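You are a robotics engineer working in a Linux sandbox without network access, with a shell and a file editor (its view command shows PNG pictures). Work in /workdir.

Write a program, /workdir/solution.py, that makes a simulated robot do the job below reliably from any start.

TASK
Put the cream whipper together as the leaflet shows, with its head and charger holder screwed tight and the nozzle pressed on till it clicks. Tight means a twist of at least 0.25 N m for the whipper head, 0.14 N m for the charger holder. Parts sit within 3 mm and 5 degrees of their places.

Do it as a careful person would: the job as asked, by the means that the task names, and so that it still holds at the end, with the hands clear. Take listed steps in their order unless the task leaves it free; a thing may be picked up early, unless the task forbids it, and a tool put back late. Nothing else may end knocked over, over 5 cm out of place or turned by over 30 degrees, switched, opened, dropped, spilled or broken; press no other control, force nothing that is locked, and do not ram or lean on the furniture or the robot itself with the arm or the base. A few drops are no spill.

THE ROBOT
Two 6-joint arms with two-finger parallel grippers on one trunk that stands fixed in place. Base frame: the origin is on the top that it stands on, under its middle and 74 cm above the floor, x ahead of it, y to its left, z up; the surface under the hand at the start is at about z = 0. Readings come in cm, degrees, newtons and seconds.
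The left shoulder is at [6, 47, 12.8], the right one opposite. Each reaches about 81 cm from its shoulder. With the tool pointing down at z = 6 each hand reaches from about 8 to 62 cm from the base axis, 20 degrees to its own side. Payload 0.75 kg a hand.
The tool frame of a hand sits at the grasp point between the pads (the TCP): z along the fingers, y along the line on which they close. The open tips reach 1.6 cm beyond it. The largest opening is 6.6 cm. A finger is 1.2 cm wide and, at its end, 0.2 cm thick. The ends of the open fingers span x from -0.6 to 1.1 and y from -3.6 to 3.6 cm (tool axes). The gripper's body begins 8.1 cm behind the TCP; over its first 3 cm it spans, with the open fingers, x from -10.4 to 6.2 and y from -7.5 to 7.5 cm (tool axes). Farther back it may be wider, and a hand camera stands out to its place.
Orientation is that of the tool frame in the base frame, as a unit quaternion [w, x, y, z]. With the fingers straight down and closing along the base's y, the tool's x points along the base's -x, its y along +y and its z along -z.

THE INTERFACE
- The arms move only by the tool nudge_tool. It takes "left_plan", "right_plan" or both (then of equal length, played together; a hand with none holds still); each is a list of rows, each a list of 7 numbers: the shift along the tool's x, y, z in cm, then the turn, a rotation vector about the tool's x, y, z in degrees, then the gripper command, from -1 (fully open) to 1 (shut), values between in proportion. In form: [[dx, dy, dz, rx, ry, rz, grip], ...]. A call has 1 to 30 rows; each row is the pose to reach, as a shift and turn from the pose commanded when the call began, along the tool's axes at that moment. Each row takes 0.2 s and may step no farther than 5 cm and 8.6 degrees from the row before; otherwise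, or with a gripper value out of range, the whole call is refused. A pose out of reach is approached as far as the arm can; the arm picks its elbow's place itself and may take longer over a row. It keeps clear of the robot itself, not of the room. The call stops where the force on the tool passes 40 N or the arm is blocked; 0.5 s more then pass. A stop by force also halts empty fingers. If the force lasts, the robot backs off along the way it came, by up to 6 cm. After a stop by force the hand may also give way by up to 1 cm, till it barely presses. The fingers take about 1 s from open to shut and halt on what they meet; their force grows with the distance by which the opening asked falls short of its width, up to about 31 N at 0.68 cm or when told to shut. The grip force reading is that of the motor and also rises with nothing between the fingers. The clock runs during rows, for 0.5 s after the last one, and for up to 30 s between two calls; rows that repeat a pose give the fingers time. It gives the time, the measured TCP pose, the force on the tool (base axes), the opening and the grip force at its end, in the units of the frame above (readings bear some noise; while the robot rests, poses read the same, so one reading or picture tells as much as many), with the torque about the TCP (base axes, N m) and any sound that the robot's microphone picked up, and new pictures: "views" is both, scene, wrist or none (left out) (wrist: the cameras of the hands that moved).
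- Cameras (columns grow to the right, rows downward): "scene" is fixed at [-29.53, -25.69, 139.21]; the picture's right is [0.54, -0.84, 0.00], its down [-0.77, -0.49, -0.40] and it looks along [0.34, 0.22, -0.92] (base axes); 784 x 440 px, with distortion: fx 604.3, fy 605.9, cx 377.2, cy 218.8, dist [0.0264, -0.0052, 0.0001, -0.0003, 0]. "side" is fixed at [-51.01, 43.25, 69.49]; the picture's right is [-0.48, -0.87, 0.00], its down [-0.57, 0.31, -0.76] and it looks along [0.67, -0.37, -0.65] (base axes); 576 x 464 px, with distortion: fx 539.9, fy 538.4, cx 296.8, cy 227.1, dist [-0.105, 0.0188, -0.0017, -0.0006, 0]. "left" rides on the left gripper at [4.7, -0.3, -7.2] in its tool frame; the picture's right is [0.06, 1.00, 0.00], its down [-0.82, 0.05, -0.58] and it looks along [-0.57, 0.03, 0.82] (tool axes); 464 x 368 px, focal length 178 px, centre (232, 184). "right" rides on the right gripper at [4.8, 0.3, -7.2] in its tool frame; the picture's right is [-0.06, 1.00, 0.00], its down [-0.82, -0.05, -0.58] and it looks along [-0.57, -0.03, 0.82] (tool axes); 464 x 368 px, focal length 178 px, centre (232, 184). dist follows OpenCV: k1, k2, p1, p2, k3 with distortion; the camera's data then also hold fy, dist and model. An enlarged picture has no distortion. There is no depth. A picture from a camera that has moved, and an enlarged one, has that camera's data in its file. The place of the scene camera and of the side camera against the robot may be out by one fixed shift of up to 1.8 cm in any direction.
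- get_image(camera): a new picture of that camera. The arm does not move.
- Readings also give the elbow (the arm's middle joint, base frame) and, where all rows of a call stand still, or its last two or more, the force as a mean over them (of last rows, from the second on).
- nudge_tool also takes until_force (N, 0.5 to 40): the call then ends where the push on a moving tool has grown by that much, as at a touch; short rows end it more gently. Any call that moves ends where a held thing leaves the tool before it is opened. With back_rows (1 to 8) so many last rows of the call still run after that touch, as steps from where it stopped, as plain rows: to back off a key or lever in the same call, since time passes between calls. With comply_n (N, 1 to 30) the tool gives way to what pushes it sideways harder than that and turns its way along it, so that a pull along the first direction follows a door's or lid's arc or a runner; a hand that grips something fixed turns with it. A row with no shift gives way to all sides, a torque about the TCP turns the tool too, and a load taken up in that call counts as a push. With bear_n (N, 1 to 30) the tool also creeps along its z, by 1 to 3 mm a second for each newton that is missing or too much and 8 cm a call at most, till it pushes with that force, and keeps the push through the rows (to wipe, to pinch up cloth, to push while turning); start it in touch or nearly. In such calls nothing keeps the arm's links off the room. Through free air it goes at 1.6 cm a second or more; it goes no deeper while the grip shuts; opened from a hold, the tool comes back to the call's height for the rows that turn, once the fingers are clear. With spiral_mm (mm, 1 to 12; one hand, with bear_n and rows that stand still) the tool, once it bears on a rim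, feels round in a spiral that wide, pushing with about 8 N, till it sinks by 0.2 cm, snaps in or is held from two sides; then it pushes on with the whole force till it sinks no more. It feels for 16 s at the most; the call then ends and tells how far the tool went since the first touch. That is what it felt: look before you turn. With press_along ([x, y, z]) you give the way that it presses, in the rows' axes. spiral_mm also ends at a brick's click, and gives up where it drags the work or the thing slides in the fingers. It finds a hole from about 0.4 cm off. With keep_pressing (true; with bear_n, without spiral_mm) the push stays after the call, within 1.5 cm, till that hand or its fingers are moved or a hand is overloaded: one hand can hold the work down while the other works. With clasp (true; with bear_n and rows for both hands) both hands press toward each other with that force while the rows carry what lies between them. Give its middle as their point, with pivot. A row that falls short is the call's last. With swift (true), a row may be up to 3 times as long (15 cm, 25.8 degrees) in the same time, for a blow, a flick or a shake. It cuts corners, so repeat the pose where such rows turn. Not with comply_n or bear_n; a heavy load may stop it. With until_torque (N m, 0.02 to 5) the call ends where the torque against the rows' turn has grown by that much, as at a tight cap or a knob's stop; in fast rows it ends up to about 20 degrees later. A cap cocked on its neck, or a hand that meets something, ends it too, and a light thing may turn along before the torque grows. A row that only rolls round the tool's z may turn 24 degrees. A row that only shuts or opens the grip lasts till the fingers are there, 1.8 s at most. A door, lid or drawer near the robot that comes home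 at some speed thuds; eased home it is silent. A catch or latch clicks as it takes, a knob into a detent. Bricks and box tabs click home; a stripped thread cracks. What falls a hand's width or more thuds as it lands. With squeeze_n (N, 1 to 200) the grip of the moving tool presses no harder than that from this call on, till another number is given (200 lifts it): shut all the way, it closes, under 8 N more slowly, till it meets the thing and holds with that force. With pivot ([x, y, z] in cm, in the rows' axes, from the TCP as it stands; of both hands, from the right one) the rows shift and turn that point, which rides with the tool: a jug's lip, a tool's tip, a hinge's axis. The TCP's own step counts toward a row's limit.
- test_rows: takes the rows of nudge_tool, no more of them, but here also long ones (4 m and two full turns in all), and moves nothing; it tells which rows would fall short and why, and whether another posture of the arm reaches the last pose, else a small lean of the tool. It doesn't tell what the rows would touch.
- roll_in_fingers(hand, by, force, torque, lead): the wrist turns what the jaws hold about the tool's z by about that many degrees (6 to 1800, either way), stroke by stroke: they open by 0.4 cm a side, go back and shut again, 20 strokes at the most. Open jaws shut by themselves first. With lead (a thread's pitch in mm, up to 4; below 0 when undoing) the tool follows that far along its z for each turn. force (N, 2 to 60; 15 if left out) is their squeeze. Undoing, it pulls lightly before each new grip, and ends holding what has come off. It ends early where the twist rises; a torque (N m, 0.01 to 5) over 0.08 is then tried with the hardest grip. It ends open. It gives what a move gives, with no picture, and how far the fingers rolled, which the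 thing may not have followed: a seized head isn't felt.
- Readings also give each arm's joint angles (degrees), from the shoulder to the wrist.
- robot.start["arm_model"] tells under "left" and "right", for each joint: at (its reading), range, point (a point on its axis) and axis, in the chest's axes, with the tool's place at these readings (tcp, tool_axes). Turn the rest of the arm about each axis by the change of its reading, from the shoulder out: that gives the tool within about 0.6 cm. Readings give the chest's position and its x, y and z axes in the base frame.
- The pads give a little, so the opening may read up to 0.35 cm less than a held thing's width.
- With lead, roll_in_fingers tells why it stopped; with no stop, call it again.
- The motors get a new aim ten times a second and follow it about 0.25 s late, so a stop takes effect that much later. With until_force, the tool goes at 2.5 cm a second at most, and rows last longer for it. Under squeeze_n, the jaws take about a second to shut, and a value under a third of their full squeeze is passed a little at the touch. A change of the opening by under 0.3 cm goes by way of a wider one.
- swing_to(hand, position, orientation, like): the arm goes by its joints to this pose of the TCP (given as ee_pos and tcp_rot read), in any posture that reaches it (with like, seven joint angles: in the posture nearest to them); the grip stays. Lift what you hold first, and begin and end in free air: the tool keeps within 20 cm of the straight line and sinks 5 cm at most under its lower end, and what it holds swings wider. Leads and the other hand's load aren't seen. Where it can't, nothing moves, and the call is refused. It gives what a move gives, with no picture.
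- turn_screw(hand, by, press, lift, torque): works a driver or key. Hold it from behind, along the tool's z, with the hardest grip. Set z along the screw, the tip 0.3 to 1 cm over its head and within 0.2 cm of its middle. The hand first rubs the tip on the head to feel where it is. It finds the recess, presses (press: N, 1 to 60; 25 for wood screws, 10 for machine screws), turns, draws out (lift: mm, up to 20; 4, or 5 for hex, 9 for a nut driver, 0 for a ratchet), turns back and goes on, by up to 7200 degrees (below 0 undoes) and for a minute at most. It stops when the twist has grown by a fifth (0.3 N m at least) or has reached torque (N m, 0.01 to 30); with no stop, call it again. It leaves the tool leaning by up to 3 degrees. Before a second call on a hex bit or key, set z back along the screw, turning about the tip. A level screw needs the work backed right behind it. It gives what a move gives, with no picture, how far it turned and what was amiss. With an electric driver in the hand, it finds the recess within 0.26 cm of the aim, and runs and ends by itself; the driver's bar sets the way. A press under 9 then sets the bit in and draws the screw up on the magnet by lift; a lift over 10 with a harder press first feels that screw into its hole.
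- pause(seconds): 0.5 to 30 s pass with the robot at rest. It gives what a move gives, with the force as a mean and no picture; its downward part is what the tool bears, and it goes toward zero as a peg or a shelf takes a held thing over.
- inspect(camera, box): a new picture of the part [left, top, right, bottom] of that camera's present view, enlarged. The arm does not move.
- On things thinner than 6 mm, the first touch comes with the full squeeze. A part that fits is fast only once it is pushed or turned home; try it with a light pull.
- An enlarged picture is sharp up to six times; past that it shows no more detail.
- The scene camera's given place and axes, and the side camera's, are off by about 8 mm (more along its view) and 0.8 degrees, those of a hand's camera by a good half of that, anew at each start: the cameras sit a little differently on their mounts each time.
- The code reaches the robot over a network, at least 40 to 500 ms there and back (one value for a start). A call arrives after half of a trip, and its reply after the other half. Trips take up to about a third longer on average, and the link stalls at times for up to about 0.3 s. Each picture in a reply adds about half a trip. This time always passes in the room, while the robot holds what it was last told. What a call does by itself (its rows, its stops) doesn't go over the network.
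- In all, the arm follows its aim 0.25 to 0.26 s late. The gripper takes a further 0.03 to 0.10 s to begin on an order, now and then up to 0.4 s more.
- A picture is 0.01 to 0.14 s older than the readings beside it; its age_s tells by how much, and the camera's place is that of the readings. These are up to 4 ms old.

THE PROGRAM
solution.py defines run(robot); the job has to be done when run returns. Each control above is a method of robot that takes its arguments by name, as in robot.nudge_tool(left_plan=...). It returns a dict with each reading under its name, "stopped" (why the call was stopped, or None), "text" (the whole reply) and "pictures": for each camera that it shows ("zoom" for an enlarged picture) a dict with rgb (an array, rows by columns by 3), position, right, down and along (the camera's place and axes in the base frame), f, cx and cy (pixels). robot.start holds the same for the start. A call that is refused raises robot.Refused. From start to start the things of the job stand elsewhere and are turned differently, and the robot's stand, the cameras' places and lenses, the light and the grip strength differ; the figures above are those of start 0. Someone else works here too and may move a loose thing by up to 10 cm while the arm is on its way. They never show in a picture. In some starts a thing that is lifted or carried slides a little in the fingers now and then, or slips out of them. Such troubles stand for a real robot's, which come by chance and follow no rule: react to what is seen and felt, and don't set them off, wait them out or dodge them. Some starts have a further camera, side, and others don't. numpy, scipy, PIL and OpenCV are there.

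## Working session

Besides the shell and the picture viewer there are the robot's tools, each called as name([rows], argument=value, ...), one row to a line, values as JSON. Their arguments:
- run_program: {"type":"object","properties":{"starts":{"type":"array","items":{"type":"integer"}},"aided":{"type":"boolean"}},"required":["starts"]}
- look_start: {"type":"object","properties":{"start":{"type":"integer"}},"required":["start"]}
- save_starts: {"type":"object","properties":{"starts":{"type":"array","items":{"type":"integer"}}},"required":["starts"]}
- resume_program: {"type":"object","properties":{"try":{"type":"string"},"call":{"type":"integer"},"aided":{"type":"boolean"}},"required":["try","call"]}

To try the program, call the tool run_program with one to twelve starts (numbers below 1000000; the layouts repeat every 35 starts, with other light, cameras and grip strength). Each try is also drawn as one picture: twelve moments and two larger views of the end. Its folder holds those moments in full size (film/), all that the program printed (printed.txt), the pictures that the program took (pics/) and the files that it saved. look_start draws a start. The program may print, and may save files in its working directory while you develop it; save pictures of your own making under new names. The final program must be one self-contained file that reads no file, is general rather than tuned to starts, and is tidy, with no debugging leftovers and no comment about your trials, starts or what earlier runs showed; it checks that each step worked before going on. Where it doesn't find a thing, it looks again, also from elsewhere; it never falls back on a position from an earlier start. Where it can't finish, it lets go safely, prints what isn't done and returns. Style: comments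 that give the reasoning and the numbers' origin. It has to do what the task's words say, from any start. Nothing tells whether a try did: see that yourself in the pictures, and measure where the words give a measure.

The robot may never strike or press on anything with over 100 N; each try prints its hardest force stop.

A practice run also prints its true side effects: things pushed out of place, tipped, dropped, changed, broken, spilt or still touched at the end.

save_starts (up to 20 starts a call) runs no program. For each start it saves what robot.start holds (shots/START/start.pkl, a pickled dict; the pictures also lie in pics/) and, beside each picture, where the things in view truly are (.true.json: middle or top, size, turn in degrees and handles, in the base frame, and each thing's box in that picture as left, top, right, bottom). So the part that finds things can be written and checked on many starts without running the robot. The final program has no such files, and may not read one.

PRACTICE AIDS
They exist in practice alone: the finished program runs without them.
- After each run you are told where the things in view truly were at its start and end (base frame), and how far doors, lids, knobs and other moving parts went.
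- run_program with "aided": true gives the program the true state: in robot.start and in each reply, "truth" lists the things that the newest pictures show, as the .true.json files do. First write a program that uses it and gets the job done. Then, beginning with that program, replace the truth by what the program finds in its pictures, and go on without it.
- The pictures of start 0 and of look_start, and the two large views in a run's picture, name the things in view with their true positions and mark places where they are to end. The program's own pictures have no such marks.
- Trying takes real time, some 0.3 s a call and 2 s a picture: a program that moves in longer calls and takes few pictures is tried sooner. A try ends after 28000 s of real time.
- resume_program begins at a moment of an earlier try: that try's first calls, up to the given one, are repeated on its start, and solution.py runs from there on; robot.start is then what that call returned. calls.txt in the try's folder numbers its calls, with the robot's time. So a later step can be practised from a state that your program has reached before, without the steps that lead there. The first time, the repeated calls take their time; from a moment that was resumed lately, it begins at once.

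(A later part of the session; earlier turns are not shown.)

```bash
cd /workdir && cat src/h_eyes.py src/c_parts.py
```

```text
# ---------------------------------------------------------------- keeping track of the things

class Eyes:
    """Where everything is. Each picture checks the things in it, and looks for those that have gone missing."""

    def __init__(self, robot, survey, arms):
        self.robot, self.survey, self.arms = robot, survey, arms
        self.marks = {}  # the things whose place is known, with their landmarks
        self.built = {"bottle": 0.0}  # the parts of the whipper so far, with the heights of their feet
        self.upset = {}  # the things that were taken up or have gone missing, with their last poses
        self.leaflet = self.table = None
        pictures = robot.start["pictures"]
        self.fixed = [name for name in ("scene", "side") if name in pictures]
        for name in self.fixed:
            survey.add_camera(name, View(pictures[name]).given)
        for side, arm in arms.items():
            survey.add_camera(side, arm.reading.inv() @ View(pictures[side]).given)
        for side in arms:
            self.sight_fingers(self.view(side, pictures[side]))
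        self.overview(self.view("scene", pictures["scene"]))

    def pose(self, name):
        if name not in self.marks:
            raise Mishap(f"the {name} is not where it was")
        return self.survey.mark(self.marks[name])

    def things(self):
        return {name: self.pose(name) for name in self.marks}

    def expect(self, name, pose, spread=20.0, rise=0.003):
        """From now on the thing is taken to be at this pose, give or take spread sideways and rise in height."""
        self.marks[name] = self.survey.add_mark(pose, spread, rise)
        self.upset.pop(name, None)

    def forget(self, name):
        """The thing has to be found anew; if it is a part of the whipper, the whole whipper has."""
        for part in self.marks.keys() & (self.built if name in self.built else [name]):
            self.upset[part] = self.pose(part)
            del self.marks[part]

    def loosen(self):
        """The whipper may have been nudged."""
        for name in [name for name in self.showing() if name in self.marks]:
            self.expect(name, Pose((*self.pose(name).p[:2], self.built[name]), self.pose(name).R), 0.25)

    def add(self, name, pose):
        """A part has been put on the whipper."""
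        self.built[name] = pose.p[2]
        self.expect(name, pose, 0.15)
        for hidden in self.built.keys() - self.showing():
            self.marks.pop(hidden, None)

    def remove(self, name):
        """A part is not on the whipper after all."""
        del self.built[name]
        self.forget(name)
        for part in self.showing() if "bottle" in self.marks else ():
            if part not in self.marks:
                self.expect(part, self.pose(SEATS[part].on) @ Pose((*SEATS[part].at, SEATS[part].rest)), 0.15)

    def showing(self):
        """The whipper's parts but for the gasket under the head and the charger in the holder."""
        return [name for name in self.built if dict(gasket="head", charger="holder").get(name) not in self.built]

    @property
    def top(self):
        """The whipper's uppermost large part, by which it is found."""
        return [name for name in self.built if name in ("bottle", "gasket", "head")][-1]

    @property
    def next(self):
        return next((name for name in SEATS if name not in self.built), None)

    def lost(self):
        held = [arm.load for arm in self.arms.values()]
        return [name for name in SHAPES if name not in self.marks and name not in held
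                and (name not in self.built or name == self.top)]

    def solids(self, things):
        solids = [(HULLS[name], pose) for name, pose in things.items()] + [(hull, Pose()) for hull in FIXED]
        if "head" in things:
            solids.append((HULLS["lever"], things["head"]))
        return solids + ([(HULLS["leaflet"], self.leaflet.pose)] if self.leaflet else [])

    def obstacles(self, things):
        """What an arm keeps clear of: also the last place of a missing thing, as it may well still be there."""
        return self.solids({**without(self.upset, *[arm.load for arm in self.arms.values()]), **things})

    def view(self, camera, picture):
        view = View(picture)
        view.name, view.angles = camera, None
        if camera in self.arms:
            self.arms[camera].refine(view.given @ self.survey.mounts[camera].inv())
            view.angles = self.arms[camera].angles.copy()
        return self.dress(view)

    def dress(self, view):
        """The picture with its camera's pose as now estimated, and with what stands in its way."""
        view = copy.copy(view)
        view.pose, view.covers = self.survey.camera(view.name, view.angles), self.solids({})
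        for side, arm in self.arms.items():
            if side == view.name:
                view.covers += [(hull, arm.tool) for hull in finger_hulls(arm.width)]
            else:
                view.covers.append((Balls(arm.balls(arm.angles, arm.width) * (1, 1, 1, 0.85)), Pose()))
            if arm.load:
                view.covers.append((SHAPES[arm.load], arm.carried))
        return view

    def take(self, camera):
        return self.view(camera, self.robot.get_image(camera=camera)["pictures"][camera])

    def zoom(self, view, point):
        """An enlargement at about 14 pixels per cm around a point."""
        size = vec(view.w, view.h) * view.scale(point) / 14
        corner = np.clip(view.pixels(point) - size / 2, 0, vec(view.w, view.h) - size)
        reply = self.robot.inspect(camera=view.name, box=[int(v) for v in (*corner, *(corner + size))])
        return self.view(view.name, reply["pictures"]["zoom"])

    def sight_fingers(self, view):
        arm = self.arms[view.name]
        view.covers = []
        found = fit(view, finger_edges(arm.width), arm.tool, [0.6] * 3 + [0.4] * 3, 1.3 * view.scale(arm.tool.p),
                    depths=np.arange(-2.1, 2.2, 0.3))
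        if found.merit > 0.3:
            self.survey.absorb({"fingers": found})

    def others(self, view, name):
        """The other things, as far as they could hide some of this one."""
        sight = unit(view.pose.p - self.pose(name).p) if name in self.marks else None
        return [(SHAPES[other], self.pose(other)) for other in self.marks if other != name and
                (sight is None or norm(np.cross(self.pose(other).p - self.pose(name).p, sight)) < 17)]

    def search(self, view, name):
        """Fits of a thing on any spot that no other thing takes up. A part that fell may also be in its seat."""
        family = self.built if name in self.built else [name]
        rest = {other: pose for other, pose in self.things().items() if other not in family}
        spots = SPOTS
        for solid, pose in self.solids(rest):
            spots = spots[solid.distance(pose.inv()(spots + 0.5 * UP)) > 0.6 * SHAPES[name].radius]
        spots = spots + self.built.get(name, 0) * UP
        if name in self.upset and name == self.next and SEATS[name].on in rest:
            spots = np.r_[spots, [seat_point(name, rest, SEATS[name].rest)]]
        others = [(SHAPES[other], rest[other]) for other in rest]
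        fits = standing(view, name, spots, others)
        if name in LYING and (name in self.upset or name in self.marks):
            fits += toppled(view, name, spots[spots[:, 2] == 0], others)
        return sorted(fits, key=lambda found: -found.score)

    def confirm(self, view, name):
        """A fit of the thing near its known place, False if it should show there but doesn't, None if it is hidden."""
        pose, others = self.pose(name), self.others(view, name)
        shape, find = (LYING[name].shape, toppled) if lies(pose) else (SHAPES[name], standing)
        outline = Outline(view, shape, pose, others)
        shown, doubt = len(outline) / outline.total, self.survey.doubt(view, pose(shape.middle), self.marks[name])
        if shown < 0.3 or lies(pose) and not steep(view, pose.p):
            return None
        if doubt < 0.45:
            loose, reach = [doubt + 0.1] * 3 + [0.5, 0.5, 4], 3 * doubt * view.scale(pose.p) + 2
            found = fit(view, shape, pose, loose, reach, others)
            if name == "head" and found.merit < 0.55:  # its rim fits however it is turned
                turned = fit(view, shape, best_yaw(view, shape, found.pose, 3, others), loose, reach, others)
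                found = turned if turned.merit > found.merit + 0.05 else found
            if found.merit > 0.28 and found.shown > 0.3:
                return found
        else:
            around = np.arange(-3 * doubt, 3 * doubt + 0.5, 0.5)
            spots = grid(around, around) + (*pose(shape.middle)[:2], self.built.get(name, 0))
            found = max(find(view, name, spots, others, 2), key=lambda found: found.score, default=None)
            if found and sure(name, found):
                return found
        return False if shown > 0.7 else None

    def update(self, view):
        """Use a picture; returns the fits of the things seen in it."""
        answers = {name: self.confirm(view, name) for name in self.marks}
        seen = {name: found for name, found in answers.items() if found}
        odd = self.survey.absorb({self.marks[name]: found for name, found in seen.items()})
        view = self.dress(view)
        for name in SHAPES:
            doubted = answers.get(name) is False or self.marks.get(name) in odd
            if doubted and name in seen and seen[name].merit < 0.55:
                del seen[name]
            if not (name in self.lost() or doubted and (name not in self.built or name == self.top)):
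                continue
            fits = self.search(view, name)
            if fits and sure(name, fits[0]):
                seen[name] = fits[0]
                self.moved(name, fits[0])
            elif doubted and self.gone(view, name):
                print(f"the {name} has gone from its place")
                self.forget(name)
        return seen

    def gone(self, view, name):
        """Whether there is nothing but table where the thing should show."""
        shape, pose = SHAPES[name], self.pose(name)
        known = self.survey.doubt(view, pose(shape.middle), self.marks[name]) < 0.5
        return known and np.nanmean(view.sample(view.tint("table"), pose(shape.colour[1])[None])) > 0.85

    def pin(self, name, found):
        """Let one sighting alone say where a thing is. That cancels the arm's flex in the posture it was taken in."""
        seen = found.outline.local[:, 2].mean() * UP  # its axis, at the height of the edges that show
        pose = resting(name, found.pose, self.built.get(name, 0))
        self.expect(name, pose.moved((found.pose(seen) - pose(seen)) * (1, 1, 0)))
        self.survey.absorb({self.marks[name]: found})

    def moved(self, name, found):
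        if name not in self.built and found.pose.p[2] > 5:
            print(f"the {name} is in its seat")
            return self.add(name, Pose(seat_point(name, self.things(), SEATS[name].rest), spin(found.pose.yaw)))
        if name in self.marks and norm(found.pose.p - self.pose(name).p) > 1:
            print(f"the {name} has moved by {norm(found.pose.p - self.pose(name).p):.1f} cm")
        if lies(found.pose):
            print(f"the {name} lies on its side")
        self.pin(name, found)
        for part in self.showing() if name in self.built else ():
            if part != name:
                at = SEATS[part].at if part in SEATS else MID
                self.expect(part, self.pose(name) @ Pose((*at, self.built[part] - self.built[name])), 0.15)

    def overview(self, view):
        """Use a picture of a fixed camera, which also shows the leaflet and how far the table goes."""
        view.covers = [cover for cover in view.covers if cover[0] is not HULLS["leaflet"]]
        found = find_leaflet(view)
        if found and found.match > 0.6 and (not self.leaflet or found.merit * found.match > 0.8 * self.leaflet.merit * self.leaflet.match):
            self.leaflet = found
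        if view.name == "scene":
            self.table = find_table(view)
        self.update(self.dress(view))

    def scan(self):
        """Look at the table with the fixed cameras, enlarging what might be a missing thing."""
        for camera in self.fixed:
            view = self.take(camera)
            self.overview(view)
            for name in self.lost():
                for found in self.search(view, name):
                    if name in self.lost() and found.match > 0.35:
                        self.update(self.zoom(view, found.pose(SHAPES[name].middle)))
            if self.leaflet and not self.lost():
                break

    def look(self, arm):
        """Use a picture of a hand's camera: first for what it holds, then for what stands around."""
        view = self.take(arm.side)
        if arm.load:
            self.in_hand(arm, view)
        return self.update(self.dress(view))

    def sight(self, arm, name):
        """Look, and place a thing by this picture; returns its fit."""
        found = self.look(arm).get(name)
        if not found:
            self.forget(name)
            raise Mishap(f"the {name} does not show where it should")
        self.pin(name, found)
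        return found

    def sight_flank(self, arm):
        """Place the bottle by its two sides, as the hand sees them that is about to grip it."""
        view, pose = self.take(arm.side), self.pose("bottle")
        found = fit(view, FLANK, pose, [0.5, 0.5, 0.02, 0.3, 0.3, 1], 1.5 * view.scale(pose(FLANK.middle)), depths=(-1, -0.5, 0, 0.5, 1))
        if found.merit < 0.3 or self.survey.absorb({self.marks["bottle"]: found}):
            self.forget("bottle")
            raise Mishap("the bottle does not show where it should")
        self.pin("bottle", found)
        return found

    def lean(self, found, name):
        """The axis of a part on the whipper, fitted without taking it to be upright. It points toward the low side."""
        view, shape, pose = found.view, SHAPES[name], self.pose(name)
        fits = [fit(view, shape, pose.moved(0.02 * norm(tilt) * UP, tilt), [0.15, 0.15, 0.3, 5, 5, 0.1], 0.3 * view.scale(pose.p),
                    self.others(view, name)) for tilt in hoops((0, 0), n=1).tolist() + hoops((8, 0), n=4).tolist()]
        return max(fits, key=lambda found: found.merit).pose.axis

    def in_hand(self, arm, view, fresh=False):
        """Measure how the load sits; fresh: it has just been gripped and still stands on the table.

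        One picture can't tell a shift across the fingers from a slide along them. But a part that still stands has not
        slid, and later it can only slide. The pads keep it centred and square between them all along.
        """
        name, shape, hold, close = arm.load, SHAPES[arm.load].plain(), arm.hold, copy.copy(view)
        close.pose, close.covers = self.survey.mount(arm.side), [(hull, Pose()) for hull in finger_hulls(arm.width)]
        if arm.width < 0.5 * GRIPS[name].width:
            raise Mishap(f"the {name} has slipped out of the fingers")
        loose = [0.12, 0.005, 0.25 if lies(arm.carried) else 0.03, 0.03, 0.3] if fresh else [0.02, 0.005, 0.25, 0.03, 0.6]
        found = fit(close, shape, hold, loose + [0.03 if shape.round else 2], 0.2 * close.scale(hold(shape.middle)),
                    origin=hold.inv()(PAD), axes=between(-UP, hold.axis))
        slid = not fresh and found.all_round < 0.3 and slid_in_hand(close, shape, hold)
        if slid and slid.all_round > max(0.33, 1.6 * found.all_round):
            print(f"the {name} has slid by {slid.pose.inv()(PAD)[2] - hold.inv()(PAD)[2]:.1f} cm and swivelled by "
                  f"{angle_between(slid.pose.axis, hold.axis):.0f} degrees in the fingers")
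            found = slid
        arm.hold = found.pose
        if arm.firm and found.merit < 0.22 and not fresh:
            arm.firm = False
            raise Mishap(f"the {name} does not show in the fingers as it should")
        return found


# ---------------------------------------------------------------- the things (cm; measured in enlarged pictures)

MID = (0, 0)
ALL = (-1, 99)
HEAD_TOP, INLET_TOP, STEM_TOP = 2.9, 4.4, 4.13
INLET, STEM = (1.37, 0), (-1.76, 0)


def hoops(*sizes, n=8):
    """Points on level circles (radius, height)."""
    a = np.linspace(0, 2 * np.pi, n, endpoint=False)
    return np.concatenate([np.c_[r * np.cos(a), r * np.sin(a), z + 0 * a] for r, z in sizes])


def halo(r, top, foot=0.0):
    """Points round an upright cylinder's outline for a camera toward +x: before its foot, beside it, past its top."""
    return np.array([p for p in hoops((r, foot)) if p[0] > -0.01] + [p for p in hoops((r, top)) if p[0] < 0.01]
                    + [(0, s * r, foot + f * (top - foot)) for s in (-1, 1) for f in (0.33, 0.67)])


def box(*ranges):
    return np.stack(np.meshgrid(*ranges), -1).reshape(-1, 3).astype(float)


def edges(corners, cue):
    """The sides of a flat polygon, given counterclockwise, as lines."""
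    corners = [vec(*c) for c in corners]
    normal = np.cross(corners[1] - corners[0], corners[2] - corners[1])
    return [(a, b, unit(np.cross(b - a, normal)), cue) for a, b in zip(corners, corners[1:] + corners[:1])]


LEVER = Pose((-1.0, 2.85, 3.85), turn([17, 0, 0])), vec(0.58, 1.45, 0.16)
SQUARE = np.array([(-1, -1, 1), (1, -1, 1), (1, 1, 1), (-1, 1, 1)])

BOTTLE = Shape([(MID, [(0, 0), (3.12, 0), (3.12, 0.95), (3.05, 1.0), (3.05, 9.7), (2.93, 10.25), (2.35, 11.6),
                       (2.35, 13.4), (2.14, 13.4), (2.14, 2), (0, 2)], ANY, (5, 11))],
               [(MID, 2.14, 13.4, LIGHTER), (MID, 2.34, 13.4, DARKER), (MID, 3.12, 0.02, LIGHTER), (MID, 3.05, 1.01, DARKER)],
               colour=("steel", hoops((1.3, 13.4), (2, 2.5), (2, 6), (1.8, 9.5), n=6), halo(3.8, 13.4, 2)))
FLANK = Shape([(MID, BOTTLE.solids[0][1], ANY, (1, 10))])  # all that a camera beside the bottle sees of it
GASKET = Shape([(MID, [(1.62, 0), (1.85, 0), (2.05, 0.4), (2.05, 0.66), (2.35, 0.66), (2.35, 1.06), (2.3, 1.1),
                       (1.57, 1.1), (1.62, 0)], FROM_BLUE, (0.6, 1.2))],
               [(MID, 1.62, 0.02, TO_BLUE)],
               colour=("blue", hoops((1.95, 1.1), n=12), np.r_[halo(2.9, 1.1, 0.4), hoops((0.5, 0.5), n=6)]))
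HEAD = Shape([(MID, [(0, 0), (2.9, 0), (2.92, HEAD_TOP - 0.16), (2.78, HEAD_TOP), (0, HEAD_TOP)], ANY, ALL),
              (INLET, [(0, 2), (1.04, 2), (1.04, INLET_TOP - 0.1), (0.95, INLET_TOP), (0.7, INLET_TOP),
                       (0.48, INLET_TOP - 0.3), (0.48, 3), (0, 3)], None, ALL),
              (STEM, [(0, 2), (0.43, 2), (0.43, STEM_TOP - 0.15), (0.3, STEM_TOP), (0, STEM_TOP)], None, ALL)],
             [(MID, 2.78, HEAD_TOP, DARKER), (INLET, 0.7, INLET_TOP, LIGHTER), (INLET, 0.95, INLET_TOP, DARKER),
              (INLET, 1.04, 2.98, LIGHTER), (STEM, 0.3, STEM_TOP, DARKER), (STEM, 0.43, 2.98, LIGHTER)],
             edges(LEVER[0](SQUARE * LEVER[1]), LIGHTER), [LEVER],
             colour=("pale", hoops((1.2, HEAD_TOP), (2.4, HEAD_TOP), n=10), halo(3.5, HEAD_TOP)))
CHARGER = Shape([(MID, [(0, 0), (0.4, 0), (0.4, 0.9), (0.87, 1.9), (0.87, 5.6), (0.8, 5.94), (0.62, 6.22), (0.34, 6.41),
                        (0, 6.48)], LIGHTER, ALL)],
                colour=("gold", hoops((0.45, 2), (0.45, 3.7), (0.45, 5.4), n=4), halo(1.4, 6, 1.5)))
HOLDER = Shape([(MID, [(0, 0), (1.44, 0), (1.44, 6.69), (0.95, 7.2), (0, 7.2)], LIGHTER, ALL)],
               [(MID, 0.93, 7.2, DARKER)],
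               colour=("dark", hoops((0.9, 0.3), (0.9, 2.5), (0.9, 4.5), (1.0, 6.6), n=4), halo(2.0, 7)))
NOZZLE = Shape([(MID, [(0, 0), (0.87, 0), (0.79, 1.0), (0.77, 2), (0.77, 2.1), (0, 2.1)], FROM_GREY, (-1, 2)),
                (MID, [(0, 1.9), (0.77, 1.9), (0.77, 2), (0.74, 3.0), (0.46, 4.28), (0.43, 4.4), (0.27, 4.4), (0.27, 3), (0, 3)],
                 FROM_WHITE, (2, 4.3))],
               [(MID, 0.27, 4.4, LIGHTER), (MID, 0.43, 4.4, DARKER)],
               colour=("pale", hoops((0.4, 2.2), (0.4, 3.2), (0.4, 4.2), n=4), halo(1.5, 3.8)))
BLOCK = Shape([(MID, [(0, 0), (2.5, 0), (2.5, 3.2), (0, 3.2)], None, ALL)], [(MID, 1.0, 3.2, LIGHTER)],
              edges(SQUARE * (3, 2.5, 3.2), ANY),
              colour=("wood", hoops((1.6, 3.2), (2.2, 3.2)), halo(4.2, 3.2)))


def on_board(*rows):
    """Points of the leaflet's slanted board from (across, up) in cm; it faces -y."""
    return np.array([(u, -9.65 + 0.48 * v, 0.88 * v) for u, v in rows])


LEAFLET = Shape([], lines=edges(on_board((-21, 0), (21, 0), (21, 30), (-21, 30)), FROM_WHITE),
                colour=("paper", on_board(*[(u, 1) for u in range(-20, 21, 4)], *[(u, v) for u in (-20, 20) for v in (3, 8, 13, 18)]),
                        on_board(*[(u, -1.3) for u in range(-20, 21, 4)], *[(u, v) for u in (-22.5, 22.5) for v in (0, 1, 2, 8, 12)])))
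LEAFLET.middle, LEAFLET.radius, LEAFLET.height = vec(0, -2.5, 13), 22.0, 26.5

# The most telling things come first, so that a search can leave out the places that they take up.
SHAPES = dict(gasket=GASKET, block=BLOCK, charger=CHARGER, bottle=BOTTLE, holder=HOLDER, head=HEAD, nozzle=NOZZLE)
# The score from which a find counts: between the worst of the thing itself and the best of look-alikes.
SURE = dict(gasket=0.3, block=0.38, charger=0.24, bottle=0.2, holder=0.34, head=0.17, nozzle=0.22)

# What an arm has to keep clear of, as convex solids.
HULLS = dict(leaflet=Hull(np.r_[box((-21, 21), (-9.7, 9.7), (0,)), box((-21, 21), (4, 6), (26.5,))]),
             gasket=Hull(hoops((2.4, 0), (2.4, 1.1), n=12)), block=Hull(box((-3, 3), (-2.5, 2.5), (0, 3.2))),
             charger=Hull(hoops((1, 0), (1, 6.5))), holder=Hull(hoops((1.5, 0), (1.5, 7.2))),
             bottle=Hull(hoops((3.2, 0), (3.2, 10), (2.4, 13.4), n=12)), head=Hull(hoops((3, 0), (3, 3), (2.3, 4.4), n=12)),
             lever=Hull(LEVER[0](box((-1, 1), (-1, 1), (-1, 1)) * LEVER[1])), nozzle=Hull(hoops((0.9, 0), (0.6, 4.4))))
# The robot's own fixed parts: the trunk's foot, pole and head, and each arm's plate, turret and box.
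FIXED = [Hull(hoops((4.9, 0), (4.9, 4), (3.7, 10), n=12)),
         Hull(np.r_[hoops((3.3, 10)) + (-1, 0, 0), hoops((3.3, 54)) + (-15.5, 0, 0)]),
         Hull(np.r_[box((-18, -12), (-3, 3), (54,)), box((-16, -7), (-5, 5), (62, 69))]),
         *[Hull(points + (6, y, 0)) for y in (-47, 47)
           for points in (hoops((11, 0), (11, 2)), hoops((7, 0), (7, 16)), box((-21, -7), (-5, 5), (0, 5)))]]

# Tool frame, y counted from a finger's inner face; triangulated from hand pictures at four openings.
TIP, TIP_X = 1.6, 0.33  # the tips end 1.6 cm beyond the TCP; their middle lies a little toward the hand camera
PAD = vec(TIP_X, 0, TIP - 0.2)  # the fingers toe in, so they pinch just behind their ends
FINGER_EDGES = [((0.79, 0.243, 1.39), (1.28, 1.152, -0.82), (1, 0.5, 0.4)),
                ((0.82, -0.01, 1.58), (-0.05, -0.01, 1.585), (0, -1, 1)),
                ((-0.263, 0.0, 1.4), (-2.01, 0.497, -2.955), (-1, -1, 0.3))]
FINGER_HULL = [(0.95, -0.1, 1.75), (-0.3, -0.1, 1.75), (0.95, 0.35, 1.75), (1.75, 0.55, -2.5), (1.85, 2.2, -2.5),
               (2.7, 1.0, -5), (2.7, 3.2, -5), (-2.85, 0.55, -5.4), (2.7, 4.2, -8), (-3.5, 4.2, -8), (-3.5, 0.8, -8)]


def on_finger(points, opening, side):
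    return (np.array(points, float) + (0, opening / 2, 0)) * (1, side, 1)


def finger_edges(opening):
    """The fingers as a shape; fitting it tells how the hand camera sits on the hand."""
    shape = Shape([], lines=[(on_finger(a, opening, s), on_finger(b, opening, s), vec(*out) * (1, s, 1), LIGHTER)
                             for a, b, out in FINGER_EDGES for s in (-1, 1)])
    shape.radius, shape.middle = opening / 2 + 1, vec(0, 0, 0.5)
    return shape


def finger_hulls(opening):
    return [Hull(on_finger(FINGER_HULL, opening, side)) for side in (-1, 1)]


# How a part is held: the height above its foot at which the pads pinch it, how far the tips reach past that, the
# opening that then reads, and the greatest height at which it is still safe after a slide.
Grip = namedtuple("Grip", "height depth width limit")
GRIPS = dict(bottle=Grip(12.3, 0.2, 4.6, 13.0), gasket=Grip(0.88, 0.43, 4.57, 1.05), head=Grip(1.0, 0.2, 5.73, 2.2),
             charger=Grip(3.8, 0.2, 1.59, 5.4), holder=Grip(4.9, 0.2, 2.74, 6.4), nozzle=Grip(2.2, 0.2, 1.37, 3.0))
# Where it goes, in the leaflet's order: on which part and where on that; the heights of its foot above that part's
# where it passes over everything and where it comes to rest; and how far aside it must be to let the hand camera see
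# the seat.
Seat = namedtuple("Seat", "on at over rest aside")
SEATS = dict(gasket=Seat("bottle", MID, 13.4, 12.8, 4.2), head=Seat("bottle", MID, 13.9, 12.8, 4.4),
             charger=Seat("head", INLET, 4.5, 3.0, 2.0), holder=Seat("head", INLET, 9.5, 3.8, 2.5),
             nozzle=Seat("head", STEM, 4.5, 3.6, 2.0))
# The threads: cm a turn, degrees from resting to seated, N m a degree from there on, and by how much the twist should
# grow, at best and at the least. That is more than the 0.25 and 0.14 N m asked for, as a reading scatters by 0.02.
Thread = namedtuple("Thread", "lead travel slope aim enough")
THREADS = dict(head=Thread(0.3, 1080, 0.065, 0.34, 0.29), holder=Thread(0.2, 1070, 0.02, 0.22, 0.18))


# The slim parts topple if they fall: the height of their middle when they lie, the degrees by which the top dips,
# and how they then look.
Lying = namedtuple("Lying", "height dip shape")
LYING = dict(charger=Lying(0.87, 0, CHARGER.bare(FROM_GOLD)), holder=Lying(1.44, 0, HOLDER.bare(LIGHTER)),
             nozzle=Lying(0.78, 2.5, NOZZLE.bare(FROM_WHITE)))


def lies(pose):
    return pose.axis[2] < 0.4


def lying(name, spot, direction):
    """The pose of a toppled part with its middle over a spot and its top toward a direction."""
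    height, dip, shape = LYING[name]
    return Pose((*spot[:2], height), spin(direction) @ pitch(90 + dip)) @ Pose(-shape.middle)


def resting(name, pose, z=0.0):
    """The nearest pose in which a part can rest: lying, or upright with its foot at height z."""
    if lies(pose):
        return lying(name, pose(SHAPES[name].middle), bearing(pose.axis))
    return Pose((*pose.p[:2], z), spin(pose.yaw))


def seat_point(name, things, z):
    return things[SEATS[name].on]((*SEATS[name].at, z))
```

```bash
cd /workdir && cat src/f_arm.py src/g_find.py; head -40 src/a_math.py
```

```text
# ---------------------------------------------------------------- moving an arm

OPEN = 6.6
# Friction holds a joint until its aim leads by this much (degrees); measured by creeping each joint to and fro.
PLAY = vec(0.17, 0.55, 0.35, 0.15, 0.17, 0.15)
STIFFNESS = vec(0.75, 3.0, 4.0, 0.17, 0.65, 0.18)  # N m per degree, from force readings against the joints' lag
SWEEP = vec(1.2, 1.0, 0.85, 0.4, 0.4, 0.25)  # the most that any bit of the arm moves, in cm per degree of each joint
PARK = vec(0, -19, 91, 0, 109, 0)  # drawn in, pointing ahead, hand down and above everything on the table
READY = vec(0, -19, 91, 0, -35, 0)  # the same with the wrist bent up, as it is for a grip from the side

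# The arm as balls (x, y, z, radius), laid over pictures of it: a finger, the hand's rails, camera, motor and wrist.
FINGER_BALLS = np.array([(0.33, 0.15, 1.2, 0.65), (0.1, 0.45, 0, 1.0), (-0.1, 0.9, -1.6, 1.5), (0, 1.5, -3.6, 2.2),
                         (-0.2, 2.2, -6.3, 2.8)])
HAND_BALLS = np.array([*[(x, y, -9.9, 2.1) for x in (-1.9, 1.5) for y in (-5.9, -2, 2, 5.9)],
                       (4.9, 0, -8.4, 1.9), (3.8, 0, -11, 1.8), (-5.2, 0, -11.3, 2.6), (-9, -1.1, -12, 3.3),
                       (-9, 1.1, -12, 3.3), (0, 0, -13.5, 3.3), (0, 0, -17.5, 3.8)])
FOREARM_BALLS = np.array([(0, 5), (0.17, 5), (0.35, 3.8), (0.53, 3.8), (0.7, 4.5), (0.87, 5.5), (1, 5.5)])  # share, radius
UPPER_BALLS = np.array([(0.2, 3.5), (0.4, 3), (0.6, 3), (0.8, 3.5), (1, 5.5)])


class Mishap(Exception):
    """Something did not go as it should; the job takes stock and tries again."""


def line(start, end, step=3.0, degrees=7.0):
    """Poses along the straight way, without the start."""
    shift, rotation = end.p - start.p, turn_of(end.R @ start.R.T)
    n = int(max(1, np.ceil(norm(shift) / step), np.ceil(norm(rotation) / degrees)))
    return [start.moved(shift * i / n, rotation * i / n) for i in range(1, n + 1)]


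def backed(tool, distance):
    return tool @ Pose((0, 0, -distance))


def home(angles):
    """The rest posture with the wrist bent the same way."""
    return PARK if angles[4] > 0 else READY


def bent(angles, like):
    """Whether the wrist is bent the same way, and enough so that its two rolls can be told apart."""
    return angles[4] * np.sign(like[4]) > 12


class Arm:
    """Takes true tool poses and commands ahead of them by each joint's play and sag, which it learns as it goes."""

    def __init__(self, robot, side, survey):
        self.robot, self.side, self.survey = robot, side, survey
        self.signs = vec(-1, 1, 1, -1, 1, -1) if side == "left" else np.ones(6)
        self.read(robot.start)
        self.aim = self.angles.copy()  # the joint angles last commanded; rows are given from their pose
        self.sag = np.zeros(6)
        self.grip = 1 - 2 * min(self.width, OPEN) / OPEN
        self.load = self.hold = None  # the name of what it carries, and that thing's pose in the tool frame
        self.firm, self.balks = True, 0  # whether the load sits well enough to be worked with; how often it missed its seat

    def read(self, reply):
        self.reply = reply
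        self.angles = np.delete(reply[self.side + "_joint angles"], 2) * self.signs
        w, x, y, z = reply[self.side + "_tcp_rot"]
        self.refine(Pose(reply[self.side + "_ee_pos"], Rotation.from_quat([x, y, z, w]).as_matrix()))
        self.width, self.twist = reply[self.side + "_gripper_width"], reply[self.side + "_wrist_torque"][2]

    def refine(self, reading):
        """The tool's pose is read more finely than the joints."""
        self.reading, exact = reading, joints(self.side, reading, self.angles)
        if exact is not None and np.abs(exact - self.angles).max() < 2:
            self.angles = exact

    @property
    def tool(self):
        return self.survey.tool(self.side, self.angles)

    @property
    def carried(self):
        return self.tool @ self.hold

    def balls(self, angles, opening):
        """Rows (x, y, z, radius): the fingers' ten come first, the upper arm's five last."""
        a, foot = angles + self.survey[self.side, "joints"], self.survey[self.side, "foot"]
        elbow, wrist, tool = links(self.side, a)
        fingers = [on_finger(FINGER_BALLS[:, :3], opening, side) for side in (-1, 1)]
        upper = (spin(a[0]) @ pitch(a[1]))[:, 2] * UPPER[2]
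        centres = np.r_[tool(np.concatenate([*fingers, HAND_BALLS[:, :3]])), wrist + FOREARM_BALLS[:, :1] * (elbow - wrist),
                        SHOULDER[self.side] + UPPER_BALLS[:, :1] * upper]
        radii = [rows[:, -1] for rows in (FINGER_BALLS, FINGER_BALLS, HAND_BALLS, FOREARM_BALLS, UPPER_BALLS)]
        return np.c_[centres + foot, np.concatenate(radii)]

    def solve(self, poses, like=None):
        """Joint readings for a run of tool poses, or None where one is out of reach."""
        path, a = [], self.angles if like is None else like
        for pose in poses:
            a = self.survey.angles(self.side, pose, a)
            if a is None or (a < LOWEST).any() or (a > HIGHEST).any():
                return None
            path.append(a)
        return path

    def call(self, control, **arguments):
        try:
            self.read(getattr(self.robot, control)(**arguments))
        except self.robot.Refused as refusal:
            raise Mishap(f"the {self.side} arm's move was refused ({refusal})") from None
        if self.reply["stopped"]:  # the robot now aims at where it is
            self.aim, self.sag = self.angles.copy(), np.zeros(6)
            if "left the tool" in self.reply["stopped"]:
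                self.load = None
            if "amount asked" not in self.reply["stopped"]:
                raise Mishap(f"the {self.side} arm stopped ({self.reply['stopped']})")
        return not self.reply["stopped"]

    def leap(self, angles):
        """The robot's own move by the joints, which unlike rows can pass a straight wrist."""
        pose = links(self.side, angles)[2]
        x, y, z, w = Rotation.from_matrix(pose.R).as_quat().tolist()
        self.call("swing_to", hand=self.side, position=pose.p.tolist(), orientation=[w, x, y, z],
                  like=np.insert(angles * self.signs, 2, 0).tolist())
        self.aim, self.sag = angles.copy(), np.zeros(6)

    def flip(self):
        """From one rest posture to the other. The robot now and then finds no way, less often if the leap is short."""
        rest = READY if home(self.angles) is PARK else PARK
        self.swing([np.r_[rest[:4], -25 * np.sign(rest[4]), 0]])
        for bend in (25, 20, 30, 35):
            if home(self.angles) is not rest:
                with suppress(Mishap):
                    self.leap(np.r_[rest[:4], bend * np.sign(rest[4]), 0])
        if home(self.angles) is not rest:
            raise Mishap(f"the {self.side} wrist would not bend the other way")
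        self.swing([rest])

    def steps(self, a, b):
        """Joint angles from a to b that lie within a row's limits (5 cm, 8.6 degrees) of one another."""
        move = links(self.side, a)[2].inv() @ links(self.side, b)[2]
        if norm(move.p) < 4.9 and norm(turn_of(move.R)) < 8.45:
            return [b]
        return self.steps(a, (a + b) / 2) + self.steps((a + b) / 2, b)

    def send(self, aims, **options):
        """Command these joint angles, in as many rows and calls as their limits need. False: a stop asked for came."""
        steps = [step for a, b in zip([self.aim, *aims], aims) for step in self.steps(a, b)]
        while steps:
            start, rows = links(self.side, self.aim)[2].inv(), []
            while steps and len(rows) < 30:
                move = start @ links(self.side, steps[0])[2]
                if norm(turn_of(move.R)) > 170:  # a rotation vector can't tell more than half a turn
                    break
                rows.append([*move.p.tolist(), *turn_of(move.R).tolist(), float(self.grip)])
                self.aim = steps.pop(0)
            if not self.call("nudge_tool", **{self.side + "_plan": rows}, **options):
                return False
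            if "out of reach" in self.reply["text"] or np.abs(self.aim - self.angles).max() > 12:
                self.leap(self.angles)  # so that the robot's aim is known again
                raise Mishap(f"the {self.side} arm did not follow")
        return True

    def follow(self, path, push=None, rest=0, touching=False, **options):
        """Go through these joint readings; push is a force (N, base axes) to exert on whatever is there."""
        if path is None:
            raise Mishap(f"a pose is out of the {self.side} arm's reach")
        before = last = self.angles
        lead, aims = np.zeros(6), []
        for a in path:
            moving = np.abs(a - last) > 0.07
            lead, last = np.where(moving, PLAY * np.sign(a - last), lead), np.where(moving, a, last)
            aims.append(a + lead + self.sag + self.yielding(a, push))
        done = self.send(aims + aims[-1:] * rest, **options)
        if done and push is None and not touching:
            lag = self.aim - self.angles
            told = np.where(lead != 0, lag - lead, np.clip(self.sag, lag - PLAY, lag + PLAY))
            # Each landing scatters by 0.1 degrees, so after a short move only a part of the miss is sag.
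            self.sag += np.clip(0.45 + norm(self.angles - before) / 40, 0, 1) * np.clip(told - self.sag, -1.5, 1.5)
        return done

    def yielding(self, a, force):
        """By how much the joints give under a force at the tool."""
        if force is None:
            return np.zeros(6)
        points, axes = hinges(self.side, a)
        return np.cross(axes, links(self.side, a)[2].p - points) @ force / 100 / STIFFNESS

    def go(self, pose, step=2.0, within=None, **options):
        """Straight to a pose, step cm a row; with within (cm), correct until the readings say that it is that near."""
        self.follow(self.solve(line(self.tool, pose, step)), **options)
        for _ in range(7 if within else 0):
            before = self.miss(pose)
            if before < within:
                return
            self.follow(self.solve([pose]))
            if self.miss(pose) > max(1.2, 0.8 * before):
                break
        if within and self.miss(pose) > max(within, 0.5):  # friction alone leaves less
            raise Mishap(f"something holds the {self.side} hand back")

    def miss(self, pose):
        off = pose.inv() @ self.tool
        return max(norm(off.p), 0.15 * norm(turn_of(off.R)))

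    def swing(self, stops):
        """By the joints from stop to stop, easing in and out so that no corner is cut and a load isn't jolted."""
        path, last = [], self.angles
        for stop in stops:
            n = int(max(norm((stop - last) * SWEEP) / (2.2 if self.load else 3), np.abs(stop - last).max() / 6)) + 2
            path += [last + (stop - last) * (1 - np.cos(np.pi * i / n)) / 2 for i in range(1, n + 1)]
            last = stop
        self.follow(path, rest=1)

    def back_off(self):
        """Draw the fingers back from between things, as far as the arm can."""
        far = next((d for d in (6, 5, 4, 3) if self.solve([backed(self.tool, d)])), 0)
        self.go(backed(self.tool, far) if far else self.tool.moved(5 * UP), step=1.5)

    def pause(self):
        self.call("pause", seconds=0.5)
        return self

    def open(self, width=OPEN):
        self.grip, self.load = 1 - 2 * min(width, OPEN) / OPEN, None
        self.send([self.aim])

    def shut(self):
        self.grip = 1
        self.send([self.aim] * 2)


class Room:
    """The solids that one arm has to keep clear of, and ways between them."""

    def __init__(self, arm, solids):
        self.arm, self.solids = arm, [(solid, pose.inv()) for solid, pose in solids]

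    def body(self, angles, opening, loaded):
        balls = self.arm.balls(angles, opening)[:-5]
        if loaded:
            shape, place = SHAPES[self.arm.load], self.arm.survey.tool(self.arm.side, angles) @ self.arm.hold
            skin = hoops(*[(shape.radius, z) for z in np.linspace(0, shape.height, int(shape.height / 2) + 2)])
            balls = np.r_[balls, np.c_[place(skin), np.full(len(skin), 0.4)]]
        return balls

    def measure(self, path, opening, loaded=False):
        """For each posture the least distance (cm) to any solid, and the heights of all balls' undersides."""
        balls = np.array([self.body(a, opening, loaded) for a in path])
        gaps = [(solid.distance(into(balls[..., :3])) - balls[..., 3]).min(1) for solid, into in self.solids]
        return np.min(gaps, 0), balls[..., 2] - balls[..., 3]

    def gap(self, path, opening):
        """The least distance along a path; -1 if it is None or takes more than the fingers within 0.7 cm of the table."""
        if path is None:
            return -1.0
        gaps, bottoms = self.measure(path, opening)
        return gaps.min() if bottoms[:, 10:].min() > 0.7 else -1.0

    def route(self, goal):
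        """Joint stops from where the arm is to the goal: the shortest way by a few higher and drawn-in postures."""
        arm, loaded, rest = self.arm, self.arm.load is not None, home(goal)
        nodes = [arm.angles, goal]
        for a in nodes[:2]:
            tool = arm.survey.tool(arm.side, a)
            for pose in (tool.moved(7 * UP), tool.moved(15 * UP), backed(tool, 10)):
                nodes += arm.solve([pose], a) or []
            nodes += [rest + (a[0], 0, 0, 0, 0, roll) for roll in (a[5], 0)]
            nodes += [a + (0, -lift, 0, 0, lift * (rest is PARK), 0) for lift in (12, 25)]
        nodes += [rest + (a[0], 0, 0, 0, 0, b[5]) for a, b in ((arm.angles, goal), (goal, arm.angles))]
        nodes = nodes[:2] + [a for a in nodes[2:] if (a > LOWEST).all() and (a < HIGHEST).all() and bent(a, rest)]
        ends, bottoms = self.measure(nodes[:2], arm.width, loaded)
        floor = min(15, bottoms.min()) - 1  # 14 cm is above anything that someone may have put in the way

        def free(a, b, margin, growth):  # less than the margin will do near an end that is itself closer
            path = np.linspace(a, b, int(norm((b - a) * SWEEP) / 1.5) + 3)
            gaps, bottoms = self.measure(path, arm.width, loaded)
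            need = ends - 0.3 + growth * np.linalg.norm((path[:, None] - nodes[:2]) * SWEEP, axis=2)
            return bottoms.min() > floor and (gaps > np.minimum(margin, need.min(1))).all()

        for wanted in ((2, 0.15), (2, 0), (1.2, 0), (0.6, 0)):  # 2 cm covers sag and trailing with room to spare
            queue, reached = [(0.0, [0])], set()
            while queue:
                length, way = heapq.heappop(queue)
                if way[-1] in reached or len(way) > 1 and not free(nodes[way[-2]], nodes[way[-1]], *wanted):
                    continue
                if way[-1] == 1:
                    return [nodes[i] for i in way[1:]]
                reached.add(way[-1])
                for i in set(range(len(nodes))) - reached:
                    heapq.heappush(queue, (length + 5 + norm((nodes[i] - nodes[way[-1]]) * SWEEP), way + [i]))
        raise Mishap(f"the {arm.side} arm has no free way")


# ---------------------------------------------------------------- finding things in a picture

SPOTS = grid(np.arange(-22, 48, 0.5), np.arange(-50, 50, 0.5))


def in_sight(view, spots, offset):
    """The spots over which the picture shows the point at an offset, unhidden."""
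    spots = spots[view.inside(view.pixels(spots + offset)) & ((spots - view.pose.p) @ view.pose.axis > 1)]
    for solid, pose in view.covers:
        spots = spots[~solid.hides(pose.inv()(spots + offset), pose.inv()(view.pose.p))]
    return spots


def standing(view, name, spots, others=(), count=3):
    """Fits of a thing standing on the likeliest of the spots; match tells how well its colour is there."""
    shape, fits = SHAPES[name], []
    spots = in_sight(view, spots[colour_match(view, shape, spots) > 0.2], shape.middle)
    match = colour_match(view, shape, spots)
    for i in peaks(spots, match, 2.0, 0.5 * match.max(initial=0), count):
        pose, reach = Pose(spots[i]), 0.6 * view.scale(spots[i] + shape.middle) + 1
        if not shape.round:
            pose = best_yaw(view, shape, pose, reach, others)
        fits.append(fit(view, shape, pose, [0.6, 0.6, 0.15, 0.5, 0.5, 8], reach, others))
        fits[-1].match = match[i]
    return fits


def steep(view, points):
    """Whether a view looks down on these points by over 50 degrees. In a flatter one, lying looks much like standing."""
    return unit(view.pose.p - points)[..., 2] > 0.77


def toppled(view, name, spots, others=(), count=2):
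    """The same for a part that lies, in any direction and either way round."""
    height, _, shape = LYING[name]
    flat, end, side = copy.copy(shape), shape.height / 2 + 0.9, 1.5 * shape.radius + 0.3
    flat.colour = (shape.colour[0], box(np.linspace(-0.33, 0.33, 5) * shape.height, (-0.4 * height, 0.4 * height), (height,)),
                   np.r_[box((-end, end), (-0.5, 0.5), (height,)), box((-end / 2, 0, end / 2), (-side, side), (height,))])
    tinted = view.sample(view.tint(shape.colour[0]), (spots + height * UP)[:, None])[:, 0] > 0.4
    spots, directions = in_sight(view, spots[tinted & steep(view, spots)], height * UP), range(0, 180, 15)
    matches = np.array([colour_match(view, flat, spots, direction) for direction in directions])
    match, fits = matches.max(0), []
    for i in peaks(spots, match, 3.0, max(0.2, 0.5 * match.max(initial=0)), count):
        ways = [fit(view, shape, lying(name, spots[i], directions[matches[:, i].argmax()] + turned), [0.6, 0.6, 0.05, 0.3, 0.3, 8],
                    0.6 * view.scale(spots[i]) + 1, others) for turned in (0, 180)]
        fits.append(max(ways, key=lambda found: found.merit))
        fits[-1].match = match[i]
    return fits


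def sure(name, found):
    """Whether a find counts. Look-alikes of lying parts score up to 0.38, and their ends need 6 pixels a cm to tell."""
    if lies(found.pose):
        return found.score > 0.42 and found.view.scale(found.pose.p) > 6
    return found.score > SURE[name]


def best_yaw(view, shape, pose, reach, others=()):
    def merit(yaw):
        outline = Outline(view, shape, Pose(pose.p, spin(yaw)), others, spacing=2.5)
        return outline.best_shift(reach, max(0.8, reach / 6))[1] if len(outline) > 8 else 0

    return Pose(pose.p, spin(max(range(0, 360, 12), key=merit)))


def slid_in_hand(view, shape, hold):
    """The best fit of a held part that may have slid down between the pads and swivelled there (tool frame)."""
    guesses = [Pose(PAD, pitch(swivel)) @ Pose(-PAD) @ hold @ Pose(-slide * UP)
               for slide in np.arange(0, shape.height - hold.inv()(PAD)[2] + 0.1, 0.45) for swivel in range(-24, 25, 12)]
    fits = [fit(view, shape, pose, [0.1, 0.005, 0.25, 0.03, 5, 0.03 if shape.round else 4], 0.3 * view.scale(pose(shape.middle)),
                origin=pose.inv()(PAD), axes=between(-UP, pose.axis)) for pose in guesses]
    return max(fits, key=lambda found: found.all_round, default=None)


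def find_leaflet(view):
    """It stands beyond the parts, facing the robot, or behind the post, facing the same way as the robot."""
    best, pose = 0, None
    for yaw in (*range(-117, -60, 3), *range(63, 120, 3)):
        spots = grid(np.arange(28, 56) if yaw < 0 else np.arange(-36, -10), np.arange(-28, 29))
        match = colour_match(view, LEAFLET, spots, yaw)
        if match.max() > best:
            best, pose = match.max(), Pose(spots[match.argmax()], spin(yaw))
    if pose is None:
        return None
    found = fit(view, LEAFLET, pose, [1, 1, 0.1, 0.2, 0.2, 3], 1.5 * view.scale(pose.p))
    found.match = best
    return found


def find_table(view):
    """The table as a solid: the convex hull of all that has its colour, apart from specks."""
    bare = view.sample(view.tint("table"), SPOTS[:, None]).reshape(len(np.unique(SPOTS[:, 0])), -1) > 0.5
    labels, _ = ndimage.label(ndimage.binary_opening(bare, np.ones((5, 5))))
    areas = np.bincount(labels.ravel())
    spots = SPOTS[((labels > 0) & (areas[labels] > 0.2 * areas[1:].max(initial=0))).ravel()]
    return Hull(np.r_[spots - 50 * UP, spots + 50 * UP]) if len(spots) > 2000 else None
import copy
import heapq
from collections import namedtuple
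from contextlib import suppress

import cv2
import numpy as np
from scipy import ndimage
from scipy.linalg import block_diag
from scipy.spatial import ConvexHull
from scipy.spatial.distance import cdist
from scipy.spatial.transform import Rotation

UP = np.array([0.0, 0.0, 1.0])


# ---------------------------------------------------------------- poses (cm, degrees)

def vec(*v):
    return np.array(v, float)


def unit(v):
    return v / np.maximum(np.linalg.norm(v, axis=-1, keepdims=True), 1e-9)


def norm(v):
    return float(np.linalg.norm(v))


def turn(v):
    """Rotation matrix of a rotation vector in degrees."""
    return cv2.Rodrigues(np.radians(np.asarray(v, float)))[0]


def turn_of(R):
    return np.degrees(cv2.Rodrigues(R)[0].ravel())


def spin(angle):
```

```bash
cd /workdir && cat fin.py ed.py dt.sh && python3 fin.py 028 029 030 032 2>&1 | tail -30; grep -h "leans by" runs/02[89]*/printed.txt runs/03[02]*/printed.txt; ls runs | tail -22
```

```text
from rp import *
for f in sys.argv[1:]:
    L=load(f); T={}
    for n,k,r in L:
        if r.get('pictures'):
            for t in r.get('truth',[]): T[t['name']]=t
    print(f,' | '.join('%s z%s t%d'%(n.split()[-1][:4],t['foot_top_z'][0],t['tilt']) for n,t in T.items() if n.split()[0] in('whipper','gas') or 'holder' in n))
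class F:
    def __init__(s,f): s.f='/workdir/'+(f if '/' in f else [x for x in __import__('glob').glob('src/%s_*.py'%f,root_dir='/workdir')][0]); s.s=open(s.f).read()
    def sub(s,a,b):
        assert s.s.count(a)==1,(s.s.count(a),a); s.s=s.s.replace(a,b); open(s.f,'w').write(s.s); return s
    def all(s,a,b):
        assert a in s.s,a; s.s=s.s.replace(a,b); open(s.f,'w').write(s.s); return s
    def cut(s,a,b,new):
        i=s.s.index(a); j=s.s.index(b,i) if b else len(s.s); s.s=s.s[:i]+new+s.s[j:]; open(s.f,'w').write(s.s); return s
#!/bin/bash
# dt.sh run [from [to]] : condensed dev trace
awk -v a=${2:-0} -v b=${3:-99999} '$1+0>=a && $1+0<=b' runs/$1*/dev.txt | grep -v "   view\|  cal " | cut -c1-${W:-175}
028 bott z0.0 t0 | gask z12.8 t0 | char z14.9 t0 | head z11.9 t0 | hold z15.1 t0 | nozz z14.9 t1
029 bott z-0.2 t20 | gask z12.1 t20 | char z14.0 t23 | head z11.0 t20 | hold z14.0 t20 | nozz z14.6 t123
030 bott z0.0 t0 | gask z12.8 t0 | char z14.9 t0 | head z11.9 t0 | hold z15.1 t0 | nozz z14.9 t1
032 bott z0.0 t0 | gask z12.8 t0 | char z14.9 t0 | head z11.9 t0 | hold z15.1 t0 | nozz z14.9 t1
719: the nozzle leans by 2.1 degrees
470: the nozzle leans by 0.7 degrees
496: the nozzle leans by 0.1 degrees
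554: the nozzle leans by 0.3 degrees
571: the nozzle leans by 2.0 degrees
453: the nozzle leans by 1.7 degrees
489: the nozzle leans by 3.3 degrees
546: the nozzle leans by 1.3 degrees
464: the nozzle leans by 4.4 degrees
484: the nozzle leans by 0.7 degrees
482: the nozzle leans by 0.8 degrees
560: the nozzle leans by 0.8 degrees
463: the nozzle leans by 3.2 degrees
397: the nozzle leans by 2.8 degrees
027_start19
028_start18
028_start8
029_start13
029_start14
029_start3
029_start4
029_start7
029_start9
030_start0
030_start11
030_start13
030_start15
030_start16
030_start19
031_start36
031_start38
031_start42
031_start44
031_start50
031_start54
032_start19
```

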